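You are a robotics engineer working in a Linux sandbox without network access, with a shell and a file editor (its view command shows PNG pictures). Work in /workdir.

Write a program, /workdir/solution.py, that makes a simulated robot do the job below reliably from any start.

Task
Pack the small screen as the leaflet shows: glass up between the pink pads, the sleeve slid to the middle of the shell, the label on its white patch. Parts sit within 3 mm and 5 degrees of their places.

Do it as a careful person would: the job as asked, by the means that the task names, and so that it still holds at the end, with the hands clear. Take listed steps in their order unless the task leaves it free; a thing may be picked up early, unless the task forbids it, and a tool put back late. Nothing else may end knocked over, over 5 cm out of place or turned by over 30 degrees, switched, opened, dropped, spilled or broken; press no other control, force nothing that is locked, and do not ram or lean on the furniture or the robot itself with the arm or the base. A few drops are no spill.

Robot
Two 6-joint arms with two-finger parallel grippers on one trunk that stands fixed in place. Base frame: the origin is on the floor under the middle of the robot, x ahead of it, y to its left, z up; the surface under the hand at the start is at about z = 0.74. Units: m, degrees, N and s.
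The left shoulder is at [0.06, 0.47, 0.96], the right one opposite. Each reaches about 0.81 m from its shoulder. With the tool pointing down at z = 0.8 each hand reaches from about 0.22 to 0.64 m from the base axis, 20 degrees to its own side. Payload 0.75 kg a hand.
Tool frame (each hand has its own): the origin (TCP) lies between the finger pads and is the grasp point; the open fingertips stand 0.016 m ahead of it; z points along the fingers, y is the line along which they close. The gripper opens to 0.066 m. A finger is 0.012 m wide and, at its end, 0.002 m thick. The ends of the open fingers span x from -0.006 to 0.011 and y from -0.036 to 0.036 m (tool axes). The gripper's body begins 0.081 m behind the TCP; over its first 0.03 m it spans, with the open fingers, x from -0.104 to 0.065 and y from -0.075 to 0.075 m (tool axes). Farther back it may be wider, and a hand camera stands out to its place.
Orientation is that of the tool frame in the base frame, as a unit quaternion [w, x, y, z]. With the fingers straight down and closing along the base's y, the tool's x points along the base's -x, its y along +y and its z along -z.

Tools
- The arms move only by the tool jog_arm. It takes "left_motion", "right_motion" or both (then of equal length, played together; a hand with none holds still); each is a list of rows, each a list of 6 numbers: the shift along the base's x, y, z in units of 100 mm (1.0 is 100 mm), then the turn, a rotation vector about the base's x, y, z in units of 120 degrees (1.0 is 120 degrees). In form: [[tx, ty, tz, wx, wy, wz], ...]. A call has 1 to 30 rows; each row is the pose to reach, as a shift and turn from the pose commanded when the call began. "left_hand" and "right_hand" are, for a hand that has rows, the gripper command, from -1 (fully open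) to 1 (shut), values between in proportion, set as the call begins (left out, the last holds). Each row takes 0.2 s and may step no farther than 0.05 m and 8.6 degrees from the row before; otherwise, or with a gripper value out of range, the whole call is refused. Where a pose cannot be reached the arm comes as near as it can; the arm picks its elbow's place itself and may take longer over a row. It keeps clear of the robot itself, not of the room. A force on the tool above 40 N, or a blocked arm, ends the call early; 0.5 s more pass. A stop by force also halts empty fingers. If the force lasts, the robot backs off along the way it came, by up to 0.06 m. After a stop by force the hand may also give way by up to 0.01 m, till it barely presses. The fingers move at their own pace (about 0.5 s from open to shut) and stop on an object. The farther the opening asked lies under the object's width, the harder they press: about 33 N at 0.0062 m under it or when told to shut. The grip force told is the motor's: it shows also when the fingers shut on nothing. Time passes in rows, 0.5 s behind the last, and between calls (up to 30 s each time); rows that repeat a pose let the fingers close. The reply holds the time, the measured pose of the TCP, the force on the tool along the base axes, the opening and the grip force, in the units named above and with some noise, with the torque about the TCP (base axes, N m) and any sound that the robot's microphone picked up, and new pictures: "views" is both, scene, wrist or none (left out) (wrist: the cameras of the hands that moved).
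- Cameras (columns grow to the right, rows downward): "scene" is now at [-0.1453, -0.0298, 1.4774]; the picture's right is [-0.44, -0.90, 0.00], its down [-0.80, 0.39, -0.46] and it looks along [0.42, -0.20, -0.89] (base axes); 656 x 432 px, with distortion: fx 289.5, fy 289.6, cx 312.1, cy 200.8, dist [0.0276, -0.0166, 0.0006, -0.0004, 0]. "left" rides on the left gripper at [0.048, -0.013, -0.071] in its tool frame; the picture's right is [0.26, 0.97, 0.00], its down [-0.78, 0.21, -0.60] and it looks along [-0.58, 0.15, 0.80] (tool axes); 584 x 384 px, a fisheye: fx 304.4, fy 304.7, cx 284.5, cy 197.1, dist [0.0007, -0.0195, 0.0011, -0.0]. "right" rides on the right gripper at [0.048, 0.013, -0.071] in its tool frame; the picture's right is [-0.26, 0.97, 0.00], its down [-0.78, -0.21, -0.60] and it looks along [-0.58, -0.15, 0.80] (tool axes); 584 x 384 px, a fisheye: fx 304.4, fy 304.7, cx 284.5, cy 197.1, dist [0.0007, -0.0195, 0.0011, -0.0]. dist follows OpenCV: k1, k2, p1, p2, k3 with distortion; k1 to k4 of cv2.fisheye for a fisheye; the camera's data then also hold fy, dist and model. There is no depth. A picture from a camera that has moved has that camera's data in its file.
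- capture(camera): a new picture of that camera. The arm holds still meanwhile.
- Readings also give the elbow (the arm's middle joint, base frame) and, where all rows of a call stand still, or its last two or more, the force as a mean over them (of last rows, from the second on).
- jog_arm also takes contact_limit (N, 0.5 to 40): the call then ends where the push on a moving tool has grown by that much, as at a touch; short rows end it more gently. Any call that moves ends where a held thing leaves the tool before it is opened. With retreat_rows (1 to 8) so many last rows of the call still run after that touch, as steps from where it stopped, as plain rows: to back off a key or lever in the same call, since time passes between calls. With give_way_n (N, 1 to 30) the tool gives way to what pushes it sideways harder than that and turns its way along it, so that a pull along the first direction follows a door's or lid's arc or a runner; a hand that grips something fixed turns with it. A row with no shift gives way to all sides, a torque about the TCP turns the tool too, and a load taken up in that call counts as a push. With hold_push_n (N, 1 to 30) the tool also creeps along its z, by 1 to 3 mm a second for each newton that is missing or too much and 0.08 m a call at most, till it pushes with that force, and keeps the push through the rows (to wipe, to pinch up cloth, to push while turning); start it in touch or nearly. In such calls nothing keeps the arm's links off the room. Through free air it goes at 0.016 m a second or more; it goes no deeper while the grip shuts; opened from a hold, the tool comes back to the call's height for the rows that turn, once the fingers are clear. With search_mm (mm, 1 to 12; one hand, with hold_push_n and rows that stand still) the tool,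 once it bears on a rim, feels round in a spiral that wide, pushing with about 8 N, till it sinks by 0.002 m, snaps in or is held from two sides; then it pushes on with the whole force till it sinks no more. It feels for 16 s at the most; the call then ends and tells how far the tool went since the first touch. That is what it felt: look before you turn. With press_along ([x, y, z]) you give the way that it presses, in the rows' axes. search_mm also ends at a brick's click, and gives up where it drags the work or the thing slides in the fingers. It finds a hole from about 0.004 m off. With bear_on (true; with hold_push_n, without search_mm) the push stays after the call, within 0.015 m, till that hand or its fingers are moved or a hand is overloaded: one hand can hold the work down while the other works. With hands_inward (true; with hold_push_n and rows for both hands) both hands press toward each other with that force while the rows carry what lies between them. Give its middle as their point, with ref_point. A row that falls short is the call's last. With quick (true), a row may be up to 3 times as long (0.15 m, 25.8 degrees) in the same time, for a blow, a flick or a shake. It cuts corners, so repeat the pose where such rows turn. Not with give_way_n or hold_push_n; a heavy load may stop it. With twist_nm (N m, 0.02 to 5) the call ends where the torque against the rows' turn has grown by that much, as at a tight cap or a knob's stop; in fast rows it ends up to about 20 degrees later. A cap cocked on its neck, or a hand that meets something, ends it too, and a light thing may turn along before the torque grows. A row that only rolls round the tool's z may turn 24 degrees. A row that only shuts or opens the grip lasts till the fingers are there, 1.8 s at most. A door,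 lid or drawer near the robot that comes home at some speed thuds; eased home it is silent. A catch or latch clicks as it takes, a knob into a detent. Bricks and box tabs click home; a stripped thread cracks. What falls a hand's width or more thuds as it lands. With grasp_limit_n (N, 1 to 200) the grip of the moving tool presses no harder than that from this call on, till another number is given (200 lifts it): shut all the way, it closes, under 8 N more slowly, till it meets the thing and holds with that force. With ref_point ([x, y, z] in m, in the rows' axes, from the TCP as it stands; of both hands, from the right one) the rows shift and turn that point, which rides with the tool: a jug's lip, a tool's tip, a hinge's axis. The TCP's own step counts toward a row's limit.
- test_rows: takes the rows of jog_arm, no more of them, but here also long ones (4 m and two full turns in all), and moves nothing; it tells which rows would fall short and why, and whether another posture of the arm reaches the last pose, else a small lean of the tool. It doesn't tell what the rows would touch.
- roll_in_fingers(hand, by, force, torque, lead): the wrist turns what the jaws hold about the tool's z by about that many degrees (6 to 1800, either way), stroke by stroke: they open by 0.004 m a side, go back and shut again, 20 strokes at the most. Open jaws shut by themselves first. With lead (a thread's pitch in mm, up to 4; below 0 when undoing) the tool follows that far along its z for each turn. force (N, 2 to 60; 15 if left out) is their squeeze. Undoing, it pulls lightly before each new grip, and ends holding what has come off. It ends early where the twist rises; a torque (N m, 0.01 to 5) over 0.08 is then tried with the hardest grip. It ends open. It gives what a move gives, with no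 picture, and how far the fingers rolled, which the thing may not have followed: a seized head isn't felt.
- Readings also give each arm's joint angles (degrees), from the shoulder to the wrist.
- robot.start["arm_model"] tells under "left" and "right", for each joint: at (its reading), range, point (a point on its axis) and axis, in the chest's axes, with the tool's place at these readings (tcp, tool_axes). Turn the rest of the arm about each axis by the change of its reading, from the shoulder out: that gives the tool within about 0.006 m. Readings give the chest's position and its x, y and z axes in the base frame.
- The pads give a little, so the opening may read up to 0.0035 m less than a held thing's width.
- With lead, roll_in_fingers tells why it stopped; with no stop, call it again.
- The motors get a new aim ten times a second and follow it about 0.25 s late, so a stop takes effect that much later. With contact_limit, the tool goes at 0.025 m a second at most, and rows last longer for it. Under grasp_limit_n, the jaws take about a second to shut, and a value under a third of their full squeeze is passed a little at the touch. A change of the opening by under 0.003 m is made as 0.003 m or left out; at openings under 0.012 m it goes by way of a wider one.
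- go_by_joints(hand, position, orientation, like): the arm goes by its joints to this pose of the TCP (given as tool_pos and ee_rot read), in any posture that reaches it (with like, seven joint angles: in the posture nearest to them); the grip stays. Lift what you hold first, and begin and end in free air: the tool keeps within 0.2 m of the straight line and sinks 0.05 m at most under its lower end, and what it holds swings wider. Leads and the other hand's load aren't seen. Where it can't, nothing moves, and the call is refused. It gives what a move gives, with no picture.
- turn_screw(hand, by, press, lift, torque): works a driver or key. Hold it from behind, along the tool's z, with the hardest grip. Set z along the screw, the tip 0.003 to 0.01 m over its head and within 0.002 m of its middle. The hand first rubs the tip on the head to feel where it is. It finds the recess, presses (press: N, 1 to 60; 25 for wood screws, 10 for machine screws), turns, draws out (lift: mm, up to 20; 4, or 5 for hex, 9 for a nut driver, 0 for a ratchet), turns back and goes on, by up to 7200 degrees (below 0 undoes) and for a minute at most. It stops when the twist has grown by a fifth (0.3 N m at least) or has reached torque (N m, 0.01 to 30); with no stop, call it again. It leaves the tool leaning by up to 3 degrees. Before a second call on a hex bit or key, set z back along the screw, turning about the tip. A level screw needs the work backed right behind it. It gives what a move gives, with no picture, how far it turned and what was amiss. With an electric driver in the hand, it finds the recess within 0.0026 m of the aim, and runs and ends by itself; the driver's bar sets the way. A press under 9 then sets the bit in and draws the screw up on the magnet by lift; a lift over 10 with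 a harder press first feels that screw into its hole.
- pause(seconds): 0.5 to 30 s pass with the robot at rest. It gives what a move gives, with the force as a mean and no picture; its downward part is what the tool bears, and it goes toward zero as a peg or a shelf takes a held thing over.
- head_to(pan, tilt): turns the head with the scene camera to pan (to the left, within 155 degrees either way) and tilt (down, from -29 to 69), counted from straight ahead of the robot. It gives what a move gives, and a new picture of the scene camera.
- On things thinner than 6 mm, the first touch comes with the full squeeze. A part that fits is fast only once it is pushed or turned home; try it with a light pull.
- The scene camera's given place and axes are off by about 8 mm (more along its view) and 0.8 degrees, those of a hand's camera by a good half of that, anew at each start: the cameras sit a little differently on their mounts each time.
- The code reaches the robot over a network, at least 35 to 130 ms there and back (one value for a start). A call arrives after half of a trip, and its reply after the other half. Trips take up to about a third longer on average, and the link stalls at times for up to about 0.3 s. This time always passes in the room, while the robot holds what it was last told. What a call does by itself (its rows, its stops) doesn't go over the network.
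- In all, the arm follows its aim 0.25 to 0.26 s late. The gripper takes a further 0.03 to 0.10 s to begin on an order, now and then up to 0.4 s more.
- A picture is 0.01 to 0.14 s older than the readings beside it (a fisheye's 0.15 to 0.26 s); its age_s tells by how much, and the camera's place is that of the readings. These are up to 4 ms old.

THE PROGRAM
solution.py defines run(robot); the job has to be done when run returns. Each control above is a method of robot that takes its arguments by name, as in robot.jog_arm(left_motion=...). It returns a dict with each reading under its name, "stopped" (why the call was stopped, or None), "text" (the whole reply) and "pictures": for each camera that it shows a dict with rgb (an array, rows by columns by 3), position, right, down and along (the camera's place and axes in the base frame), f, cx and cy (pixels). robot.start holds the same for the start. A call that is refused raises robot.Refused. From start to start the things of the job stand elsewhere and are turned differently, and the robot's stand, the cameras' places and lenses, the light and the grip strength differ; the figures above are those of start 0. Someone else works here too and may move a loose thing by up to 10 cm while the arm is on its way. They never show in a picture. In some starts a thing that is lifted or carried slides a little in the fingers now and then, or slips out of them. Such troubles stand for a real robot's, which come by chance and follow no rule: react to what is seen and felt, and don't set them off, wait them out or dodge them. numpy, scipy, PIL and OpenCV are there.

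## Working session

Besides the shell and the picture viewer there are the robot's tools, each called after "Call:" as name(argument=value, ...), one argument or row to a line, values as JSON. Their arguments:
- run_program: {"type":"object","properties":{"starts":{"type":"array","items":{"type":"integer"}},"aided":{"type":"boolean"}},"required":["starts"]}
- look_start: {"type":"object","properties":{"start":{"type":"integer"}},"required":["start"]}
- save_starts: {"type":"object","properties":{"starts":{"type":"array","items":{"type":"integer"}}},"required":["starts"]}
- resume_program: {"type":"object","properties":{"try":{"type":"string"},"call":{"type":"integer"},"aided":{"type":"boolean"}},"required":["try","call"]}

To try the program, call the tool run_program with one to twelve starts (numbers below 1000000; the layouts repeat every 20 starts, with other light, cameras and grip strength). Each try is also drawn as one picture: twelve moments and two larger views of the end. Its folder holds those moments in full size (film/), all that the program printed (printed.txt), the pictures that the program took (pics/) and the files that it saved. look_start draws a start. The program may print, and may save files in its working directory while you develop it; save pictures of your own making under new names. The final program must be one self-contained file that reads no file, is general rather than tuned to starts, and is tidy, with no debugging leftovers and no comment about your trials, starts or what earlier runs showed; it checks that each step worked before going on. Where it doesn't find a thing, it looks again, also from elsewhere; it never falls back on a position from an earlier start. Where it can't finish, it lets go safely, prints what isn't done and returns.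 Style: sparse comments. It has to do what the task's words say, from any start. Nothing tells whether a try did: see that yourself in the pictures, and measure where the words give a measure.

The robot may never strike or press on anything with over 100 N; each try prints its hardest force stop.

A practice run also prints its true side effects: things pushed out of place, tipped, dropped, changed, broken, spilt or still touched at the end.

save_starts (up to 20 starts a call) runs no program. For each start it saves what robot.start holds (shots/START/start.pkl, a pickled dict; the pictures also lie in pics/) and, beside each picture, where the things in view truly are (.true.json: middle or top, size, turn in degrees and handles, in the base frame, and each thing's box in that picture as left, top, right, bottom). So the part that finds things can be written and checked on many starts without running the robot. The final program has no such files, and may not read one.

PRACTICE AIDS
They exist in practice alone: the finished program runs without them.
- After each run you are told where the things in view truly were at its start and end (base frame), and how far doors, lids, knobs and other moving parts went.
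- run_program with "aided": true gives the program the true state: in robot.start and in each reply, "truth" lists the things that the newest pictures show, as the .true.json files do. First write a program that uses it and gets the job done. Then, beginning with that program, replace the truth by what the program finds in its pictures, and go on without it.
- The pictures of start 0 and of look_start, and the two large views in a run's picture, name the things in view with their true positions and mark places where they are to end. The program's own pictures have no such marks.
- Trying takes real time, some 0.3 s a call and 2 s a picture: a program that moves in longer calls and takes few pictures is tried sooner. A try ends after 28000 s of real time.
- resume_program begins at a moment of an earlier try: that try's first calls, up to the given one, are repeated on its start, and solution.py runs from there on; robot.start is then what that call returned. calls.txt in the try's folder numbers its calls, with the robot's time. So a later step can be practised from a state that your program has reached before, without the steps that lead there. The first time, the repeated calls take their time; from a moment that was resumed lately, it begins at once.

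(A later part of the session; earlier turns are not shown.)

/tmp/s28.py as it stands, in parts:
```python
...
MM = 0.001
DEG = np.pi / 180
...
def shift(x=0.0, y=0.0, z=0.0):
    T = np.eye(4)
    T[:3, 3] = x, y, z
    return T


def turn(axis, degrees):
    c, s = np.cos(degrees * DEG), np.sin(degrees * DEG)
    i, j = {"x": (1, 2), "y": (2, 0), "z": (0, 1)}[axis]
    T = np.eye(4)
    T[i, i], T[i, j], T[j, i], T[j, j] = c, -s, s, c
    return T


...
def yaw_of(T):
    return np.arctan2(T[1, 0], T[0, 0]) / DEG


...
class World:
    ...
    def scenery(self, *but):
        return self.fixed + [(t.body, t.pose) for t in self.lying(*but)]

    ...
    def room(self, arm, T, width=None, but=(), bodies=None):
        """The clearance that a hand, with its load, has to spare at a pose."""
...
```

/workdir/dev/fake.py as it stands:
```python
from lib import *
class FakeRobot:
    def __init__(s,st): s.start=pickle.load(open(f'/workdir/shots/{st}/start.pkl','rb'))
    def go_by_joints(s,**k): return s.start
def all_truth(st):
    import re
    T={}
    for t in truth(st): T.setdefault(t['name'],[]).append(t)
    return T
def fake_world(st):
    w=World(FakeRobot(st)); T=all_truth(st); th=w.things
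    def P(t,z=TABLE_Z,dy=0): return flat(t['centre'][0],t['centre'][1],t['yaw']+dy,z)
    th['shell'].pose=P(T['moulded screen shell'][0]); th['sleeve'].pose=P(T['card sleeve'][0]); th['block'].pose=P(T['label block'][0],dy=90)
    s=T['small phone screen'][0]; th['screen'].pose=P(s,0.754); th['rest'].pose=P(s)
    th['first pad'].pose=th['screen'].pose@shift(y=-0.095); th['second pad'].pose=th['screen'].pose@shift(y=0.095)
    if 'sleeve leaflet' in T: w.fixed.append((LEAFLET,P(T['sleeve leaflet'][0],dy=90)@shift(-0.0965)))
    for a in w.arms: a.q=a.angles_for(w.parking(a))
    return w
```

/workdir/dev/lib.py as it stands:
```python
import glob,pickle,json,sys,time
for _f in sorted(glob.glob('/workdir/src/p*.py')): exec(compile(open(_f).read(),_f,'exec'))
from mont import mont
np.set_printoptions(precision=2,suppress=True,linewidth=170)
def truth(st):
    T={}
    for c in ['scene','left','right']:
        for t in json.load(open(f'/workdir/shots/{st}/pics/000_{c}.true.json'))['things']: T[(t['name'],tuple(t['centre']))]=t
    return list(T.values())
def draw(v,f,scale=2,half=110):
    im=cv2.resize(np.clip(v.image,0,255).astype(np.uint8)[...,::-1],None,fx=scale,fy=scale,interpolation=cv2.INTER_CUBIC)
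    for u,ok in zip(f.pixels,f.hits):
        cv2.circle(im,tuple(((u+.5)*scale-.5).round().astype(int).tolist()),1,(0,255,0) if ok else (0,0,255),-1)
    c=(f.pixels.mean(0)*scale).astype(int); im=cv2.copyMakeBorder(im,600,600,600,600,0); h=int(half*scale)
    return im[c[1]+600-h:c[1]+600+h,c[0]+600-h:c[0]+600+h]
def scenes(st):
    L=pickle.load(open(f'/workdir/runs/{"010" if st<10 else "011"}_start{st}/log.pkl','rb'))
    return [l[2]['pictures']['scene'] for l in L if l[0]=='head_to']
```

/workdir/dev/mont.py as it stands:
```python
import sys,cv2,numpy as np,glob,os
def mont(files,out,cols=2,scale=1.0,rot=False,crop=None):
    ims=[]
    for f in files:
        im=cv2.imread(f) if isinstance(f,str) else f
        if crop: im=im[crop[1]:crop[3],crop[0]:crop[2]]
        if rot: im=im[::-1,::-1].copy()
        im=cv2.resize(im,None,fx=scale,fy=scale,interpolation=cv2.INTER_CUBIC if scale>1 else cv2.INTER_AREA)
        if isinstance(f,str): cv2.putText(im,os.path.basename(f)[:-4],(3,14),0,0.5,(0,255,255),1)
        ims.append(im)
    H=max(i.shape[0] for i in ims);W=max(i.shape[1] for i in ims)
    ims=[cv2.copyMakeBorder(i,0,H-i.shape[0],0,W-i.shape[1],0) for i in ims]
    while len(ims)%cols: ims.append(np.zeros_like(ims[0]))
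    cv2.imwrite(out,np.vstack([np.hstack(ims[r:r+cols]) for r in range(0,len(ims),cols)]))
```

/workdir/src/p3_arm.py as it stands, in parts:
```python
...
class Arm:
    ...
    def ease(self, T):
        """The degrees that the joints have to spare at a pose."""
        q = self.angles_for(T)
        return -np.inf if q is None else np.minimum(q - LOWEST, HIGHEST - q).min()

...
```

```bash
cd /workdir; grep -E "push|nudge|press|lane|offset|settle|sink|shell|sleeve" runs/030_start4/notes.txt | sed -E 's/ +/ /g; s/ dq .*//' | cut -c1-170; cd dev; python show.py 030_start4 389-440 s=0.6 c=4
```

```text
[379] l sleeve q 0.90 n 58 d 256 chi 0.9 inn (1.0 0.7 -1.1 | 0.3 -0.2 -0.3) (330.6 -65.9 740.0 | 0.0 0.0 -72.3)
[379] l shell q 0.91 n 88 d 222 chi 45.9 inn (0.3 0.8 2.0 | -0.7 0.6 0.0) REJECTED
[379] l shell q 0.90 n 89 d 222 chi 46.2 inn (0.3 0.8 2.0 | -0.7 0.7 0.1) REJECTED
[379] l shell q 0.90 n 89 d 222 chi 4.9 inn (0.2 -2.5 1.9 | -0.8 0.7 0.2) (296.7 41.3 740.0 | -0.0 0.0 -72.0)
[379] look left ['shell'] ok (256.8 42.4 850.1 | -179.8 0.1 -179.9)
[382] r shell q 0.97 n 59 d 224 chi 4.4 inn (-0.9 -0.9 0.4 | 0.3 1.2 0.2) (296.5 41.3 740.0 | 0.0 0.0 -72.0)
[382] r sleeve q 0.94 n 171 d 217 chi 1.5 inn (0.1 0.6 -0.3 | 0.3 -0.1 0.0) (330.5 -66.0 740.0 | 0.0 0.0 -72.3)
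[382] look right ['sleeve'] ok (289.9 -65.9 848.7 | -179.7 -0.2 -180.0)
[382] lane (-112.5 0.0 0.0 | -0.0 0.0 0.3) (34.0 -0.0 19.2 | 180.0 -30.0 180.0) (-62.4 0.0 4.9 | 180.0 20.0 180.0)
[385] r sleeve q 0.90 n 156 d 172 chi 0.6 inn (0.2 0.6 0.2 | -0.0 -0.1 -0.0) (330.6 -66.0 740.0 | 0.0 -0.0 -72.3)
[385] look right ['sleeve'] ok (340.5 -98.2 806.3 | 179.3 -30.0 108.2)
[388] press (3.1 0.7 0.9 | -0.2 1.0 0.2) [-2.2, -2.1, 8.6]
[392] l sleeve q 1.00 n 153 d 290 chi 2.5 inn (-2.0 -0.5 -0.1 | -0.1 -0.3 -0.0) (329.6 -64.6 740.0 | 0.0 -0.0 -72.2)
[392] l shell q 0.79 n 81 d 194 chi 14.7 inn (-2.4 -1.1 0.7 | -0.0 -0.6 0.0) (295.8 41.5 740.0 | 0.0 -0.0 -71.9)
[392] look left ['shell'] ok (277.3 105.5 795.8 | -179.9 19.6 108.3)
[394] settle l 0 off (-1.7 0.8 -0.5 | -0.0 -0.4 0.1)
[397] sink l 3 off -0.1 moved (1.9 0.1 3.7 | -0.0 0.2 -0.2)
[397] lane (-112.4 -0.3 0.0 | 0.0 0.0 0.3)
[398] push 100 (-102.3 0.4 -0.4 | -0.1 0.1 -0.2) holder (-1.3 -0.0 0.0 | -0.0 0.0 0.0) [-0.8, 2.1, 1.2] [-2.6, -1.0, 8.6]
[400] push 85 (-87.0 0.5 0.1 | 0.0 0.0 -0.0) holder (-1.4 -0.0 0.0 | -0.0 0.0 0.0) [-0.9, 3.7, 0.6] [-1.4, -0.8, 8.1]
[402] push 65 (-67.2 0.1 0.3 | 0.0 0.1 -0.0) holder (-1.4 -0.0 0.0 | -0.0 0.0 0.0) [-2.2, 3.7, 1.0] [-0.4, -1.4, 8.3]
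[404] push 45 (-47.8 0.3 -0.2 | -0.0 0.1 0.0) holder (-1.4 0.0 0.0 | -0.0 0.0 0.0) [-0.8, 3.8, 0.8] [-1.1, -1.4, 8.1]
[406] push 25 (-27.7 0.5 0.9 | 0.0 0.2 0.0) holder (-1.5 0.0 0.0 | -0.0 0.0 0.0) [-1.5, 3.5, 1.2] [0.3, -2.3, 8.1]
[408] push 12 (-14.7 1.0 0.4 | 0.1 0.1 0.1) holder (-1.5 0.0 0.0 | -0.0 0.0 0.0) [-2.2, 4.9, 0.8] [-0.1, -1.2, 8.2]
[410] nudge (-11.7 -0.4 0.5 | 0.1 0.1 0.1) holder (-1.5 0.0 0.0 | -0.0 0.0 0.0)
[411] nudge (-9.4 -1.3 -1.3 | -0.3 0.2 0.1) holder (-1.5 0.0 0.0 | -0.0 0.0 0.0)
[412] nudge (-6.4 -0.2 -0.3 | -0.1 0.0 -0.0) holder (-1.5 0.0 0.0 | -0.0 0.0 0.0)
[413] nudge (-3.5 1.3 -0.2 | 0.2 0.2 0.1) holder (-1.8 0.0 0.0 | -0.0 0.0 0.0)
[414] nudge (-2.0 0.4 -0.0 | -0.0 0.1 0.1) holder (-1.8 0.0 0.0 | -0.0 0.0 0.0)
[427] r sleeve q 1.00 n 145 d 195 chi 0.6 inn (-0.0 1.0 -0.3 | 0.2 0.2 -0.1) (330.8 -63.4 740.0 | 0.0 -0.0 -72.2)
[427] r shell q 0.98 n 42 d 192 chi 3.8 inn (-1.5 0.2 2.0 | 0.0 0.8 0.1) (330.1 -62.2 740.6 | 0.0 -0.0 -72.2)
[427] look right ['sleeve', 'shell'] ok (297.6 -63.8 827.3 | 179.9 -0.6 179.8)
[427] offset (-1.4 -0.1 0.6 | -0.0 -0.0 0.0)
[429] r sleeve q 0.89 n 161 d 194 chi 0.1 inn (0.1 0.1 -0.1 | -0.1 0.0 -0.1) (330.7 -63.6 740.0 | 0.0 -0.0 -72.3)
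[429] r shell q 0.93 n 41 d 192 chi 5.2 inn (-0.1 -0.0 1.1 | -0.6 0.6 0.3) (330.2 -62.2 740.6 | 0.0 -0.0 -72.1)
[429] look right ['sleeve', 'shell'] ok (314.0 -88.7 827.6 | -179.8 -0.3 -120.1)
[429] offset (-1.6 0.0 0.7 | 0.0 -0.0 0.2)
[389, 392, 399, 401, 403, 405, 407, 409, 415, 416, 427, 429]
```

View /workdir/v/a.png

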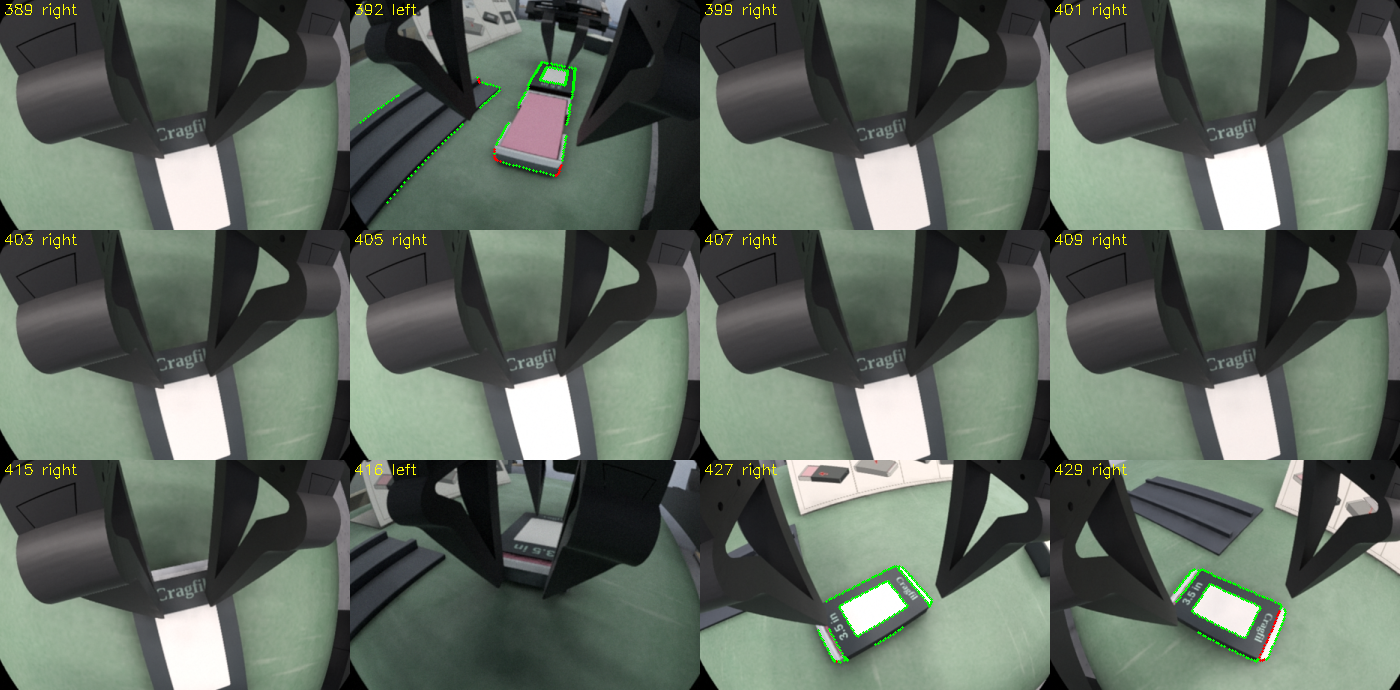

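```bash
cd /workdir; grep -l snap runs/*/notes.txt; R=$(grep -l snap runs/*/notes.txt | tail -1); grep snap $R | cut -c1-120; cd dev; python show.py $(basename $(dirname $R)) $(grep snap ../$R | sed -E 's/^\[([0-9]+)\].*/\1/' | sed -n '2p;4p;5p;7p;9p;11p;12p;14p;16p;17p;19p;21p') s=0.8 c=3 raw crop=120,90,520,384
```

```text
runs/014_start12/notes.txt
runs/016_start12/notes.txt
[48] snap before (498.7 -293.8 812.7 | 129.5 -0.3 54.6) w 33.9 f 0.1
[55] snap around (522.0 -309.5 785.4 | 130.1 0.2 55.3) w 33.9 f 0.1
[58] snap half (522.7 -309.3 785.4 | 130.2 0.1 55.5) w 12.0 f 0.1
[61] snap shut (523.5 -310.0 787.5 | 130.1 -0.1 55.4) w 0.1 f 7.2
[64] snap peel 10 (525.9 -310.4 792.6 | 130.0 -0.1 55.2) w 0.1 f 7.3
[67] snap peel 20 (529.2 -313.8 802.1 | 130.0 -0.1 55.1) w 0.1 f 7.1
[70] snap peel 30 (532.6 -316.5 810.2 | 130.2 -0.0 55.3) w 0.1 f 6.8
[73] snap peel 40 (535.9 -318.6 820.5 | 130.2 -0.1 55.2) w 0.1 f 7.2
[76] snap peel 55 (541.3 -322.3 833.9 | 130.2 -0.1 55.1) w 0.1 f 7.2
[83] snap over (427.7 -224.7 801.4 | 130.0 0.3 99.9) w 0.1 f 7.1
[116] snap near (432.9 -222.0 787.3 | 129.8 -0.0 100.1) w 0.1 f 7.2
[119] snap lay 40 (432.2 -223.2 780.7 | 129.7 -0.3 99.9) w 0.1 f 6.9
[122] snap lay 30 (428.6 -224.5 776.0 | 130.1 -0.1 99.9) w 0.1 f 7.4
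[125] snap lay 20 (425.5 -224.2 770.4 | 130.2 -0.0 99.9) w 0.1 f 7.1
[128] snap lay 10 (423.4 -225.9 762.6 | 130.5 0.2 99.9) w 0.1 f 7.0
[131] snap lay 4 (424.0 -223.3 759.9 | 130.3 -0.0 100.1) w 0.1 f 6.8
[134] snap open (425.2 -222.7 761.3 | 130.0 -0.2 99.9) w 6.2 f 0.1
[137] snap back 5 (419.9 -225.9 761.4 | 129.8 -0.2 100.1) w 6.1 f 0.0
[140] snap back 12 (411.3 -227.4 761.4 | 130.1 -0.0 99.9) w 6.2 f 0.1
[143] snap back 20 (403.9 -229.5 762.2 | 130.3 0.2 100.0) w 6.2 f 0.0
[146] snap back 35 (390.2 -232.0 765.1 | 130.4 0.4 99.9) w 6.2 f 0.1
[55, 61, 64, 70, 76, 116, 119, 125, 131, 134, 140, 146]
```

View /workdir/v/a.png

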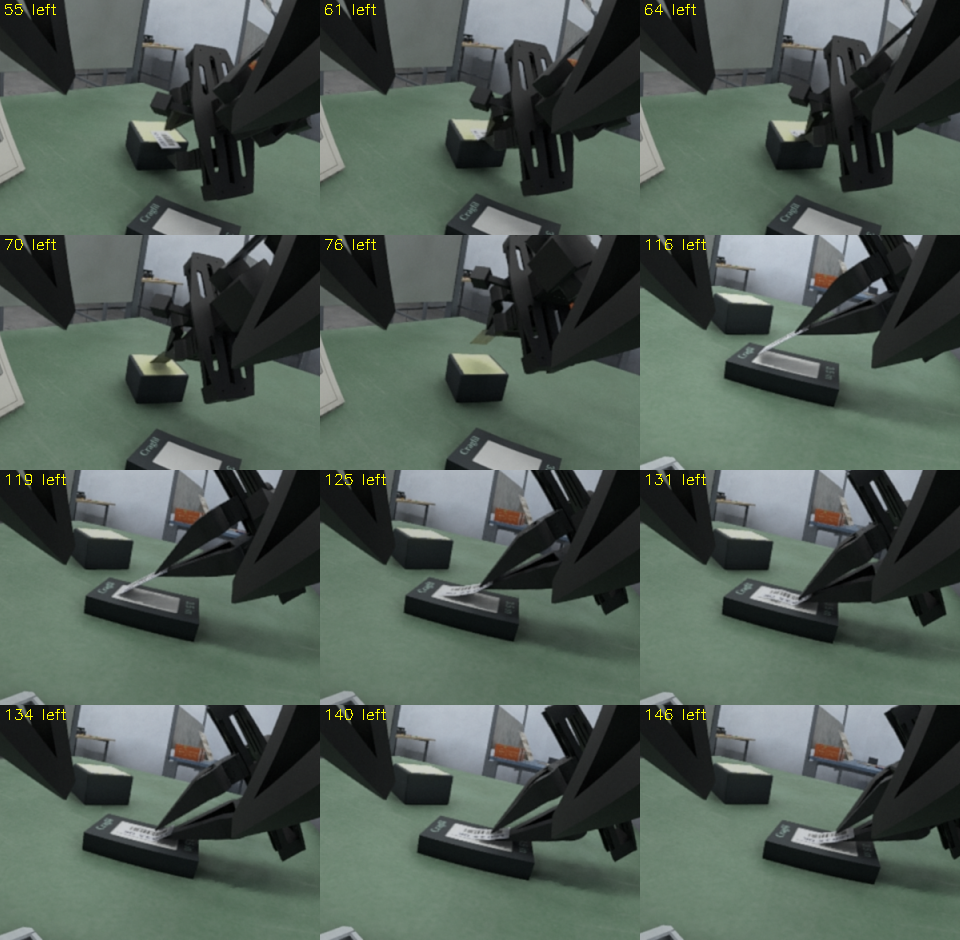

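```bash
cd /workdir/dev; cat > r4.py <<'E'
from fake import *
import fake
fake.World=Job
def note(*a): pass
TAB=shift(-38*MM,0,45.8*MM)
def P(b,g,f): return turn('y',b)@shift(-5.5*MM*abs(np.sin(g*DEG)),-4*MM*np.sin(g*DEG))@turn('y',90)@turn('x',g)@turn('z',f)
for st in range(20):
    w=fake_world(st); a=w.right; B=w.block.pose
    for t in w.parts+[w.shell,w.sleeve]: t.pose=None
    out=[]
    for b in (30,35,40,45,50,55,60):
        for g in (0,20,-20,35,-35,50,-50):
            for f in (90,-90):
                T=B@TAB@P(b,g,f); Ts=[T,T@shift(z=-0.04),B@shift(0.025,0,0.05)@TAB@P(b,g,f)]
                e=min(a.ease(x) for x in Ts)
                if e>3 and min(w.room(a,x,wd,bodies=w.scenery(w.block)) for x,wd in zip(Ts,(0.034,0.034,0)))>0: out.append('%d/%d%s'%(b,g,'+-'[f<0]))
    print(st,B[:2,3],round(yaw_of(B)),' '.join(out[:14]))
E
python r4.py
```

```text
0 [ 0.32 -0.39] 20 50/-50- 55/-35+ 55/-35- 55/-50- 60/-20+ 60/-35+ 60/-50+
1 [ 0.46 -0.36] -2 30/20+ 30/20- 30/35+ 30/35- 35/20+ 35/20- 35/35+ 35/35- 35/50+ 35/50- 35/-50+ 35/-50- 40/20+ 40/20-
2 [ 0.44 -0.42] 11 30/-20+ 30/35+ 30/35- 30/-35+ 30/-35- 35/-20+ 35/-20- 35/35+ 35/35- 35/-35+ 35/-35- 35/50+ 35/50- 40/-20+
3 [ 0.59 -0.33] 8 30/20+ 30/20- 30/35+ 30/35- 30/-35+ 30/-35- 35/20+ 35/20- 35/35+ 35/35- 35/-35+ 35/-35- 35/50- 35/-50+
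4 [ 0.34 -0.38] -10 35/50- 40/50- 45/50+ 45/50- 50/50+ 50/50- 55/35+ 55/35- 55/50+ 55/50- 60/0- 60/20- 60/35- 60/50-
5 [ 0.42 -0.41] 7 30/35+ 30/35- 30/-35+ 30/-35- 35/20- 35/35+ 35/35- 35/-35+ 35/-35- 35/50+ 35/50- 35/-50- 40/20+ 40/20-
6 [ 0.33 -0.39] 1 60/-35+ 60/-50+ 60/-50-
7 [ 0.48 -0.22] 38 30/-20+ 30/-20- 30/35+ 30/35- 30/-35+ 30/-35- 35/-20+ 35/-20- 35/35+ 35/35- 35/-35+ 35/-35- 35/50+ 35/50-
8 [ 0.47 -0.28] 5 30/20+ 30/20- 30/35+ 30/35- 35/20+ 35/20- 35/35+ 35/35- 35/50+ 35/50- 35/-50+ 35/-50- 40/20+ 40/20-
9 [ 0.36 -0.33] -11 30/35+ 30/35- 35/35+ 35/35- 35/50+ 35/50- 40/35+ 40/35- 40/50+ 40/50- 45/35+ 45/35- 45/50+ 45/50-
10 [ 0.44 -0.38] -25 30/0+ 30/0- 30/20+ 30/20- 30/35+ 30/35- 35/0+ 35/0- 35/20+ 35/20- 35/35+ 35/35- 35/50+ 35/50-
11 [ 0.36 -0.47] -11 35/35- 35/50+ 35/50- 40/35- 40/50+ 40/50- 45/35+ 45/35- 45/50+ 45/50- 50/20+ 50/20- 50/35+ 50/35-
12 [ 0.55 -0.32] -34 30/0+ 30/0- 30/20+ 30/20- 30/-20+ 30/-20- 30/35+ 30/35- 35/0+ 35/0- 35/20+ 35/20- 35/-20+ 35/-20-
13 [ 0.37 -0.42] -18 30/20- 30/35+ 30/35- 35/20- 35/35+ 35/35- 35/50+ 35/50- 40/20+ 40/20- 40/35+ 40/35- 40/50+ 40/50-
14 [ 0.52 -0.25] 8 30/20+ 30/20- 30/35+ 30/35- 35/20+ 35/20- 35/35+ 35/35- 35/50+ 35/50- 35/-50+ 35/-50- 40/20+ 40/20-
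15 [ 0.48 -0.39] 8 30/35+ 30/35- 30/-35+ 30/-35- 35/35+ 35/35- 35/-35+ 35/-35- 35/50+ 35/50- 35/-50+ 35/-50- 40/20+ 40/20-
16 [ 0.37 -0.4 ] -21 30/20- 30/35+ 30/35- 35/20+ 35/20- 35/35+ 35/35- 35/50+ 35/50- 40/20+ 40/20- 40/35+ 40/35- 40/50+
17 [ 0.37 -0.41] -5 35/35- 35/50+ 35/50- 35/-50+ 40/35- 40/50+ 40/50- 40/-50+ 40/-50- 45/35+ 45/35- 45/50+ 45/50- 45/-50+
18 [ 0.34 -0.32] 37 30/-20+ 30/-35+ 30/-35- 35/-20+ 35/-35+ 35/-35- 35/-50+ 35/-50- 40/-20+ 40/-35+ 40/-35- 40/-50+ 40/-50- 45/-20+
19 [ 0.48 -0.48] 1 30/35+ 30/35- 35/35+ 35/35- 35/50+ 35/50- 40/-20+ 40/-20- 40/35+ 40/35- 40/50+ 40/50- 45/20- 45/-20+
```

```bash
cd /workdir; wc -l src/*.py; cat build.sh; ls dev runs | head -120
```

```text
  197 src/p1_geometry.py
  284 src/p2_vision.py
  211 src/p3_arm.py
  310 src/p4_world.py
  122 src/p5_task.py
  239 src/p6_job.py
 1363 total
#!/bin/bash
# build.sh [extra dev files...]
cd /workdir; cat src/p*.py "$@" > solution.py; python -m py_compile solution.py && wc -l solution.py
dev:
a1.py
base.py
c1.py
c2.py
c3.py
cal.py
d1.py
d2.py
d3.py
f1.py
f2.py
fake.py
fingers.pkl
g1.py
h1.py
h27.py
hook.py
j2.py
j3.py
jl.py
k1.py
k2.py
k3.py
lib.py
mont.py
n.sh
o1.pkl
o1.py
o2.pkl
o2.py
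p5_old.txt
plot.py
q1.py
r1.py
r2.py
r3.py
r4.py
replay.py
res.py
s1.py
show.py
sub.py
t1.py
t9.py
vis0.py
vis1.py
x1.py
x2.py
x3.py
x4.py
x5.py
xr.py
y1.py
z1.py
z2.py
z3.py

runs:
002_start1
003_start0
004_start0
004_start13
004_start2
005_start0
006_start0
007_start0
007_start13
007_start2
008_start0
009_start1
010_start0
010_start1
010_start2
010_start3
010_start4
010_start5
010_start6
010_start7
010_start8
010_start9
011_start10
011_start11
011_start12
011_start13
011_start14
011_start15
011_start16
011_start17
011_start18
011_start19
012_start7
013_start0
013_start12
013_start14
013_start18
013_start3
013_start9
014_start12
015_start12
016_start12
017_start12
018_start12
019_start12
020_start12
021_start12
022_start12
022_start2
023_start12
023_start2
024_start12
024_start2
024_start4
025_start12
025_start4
026_start12
026_start2
026_start4
026_start7
027_start2
```

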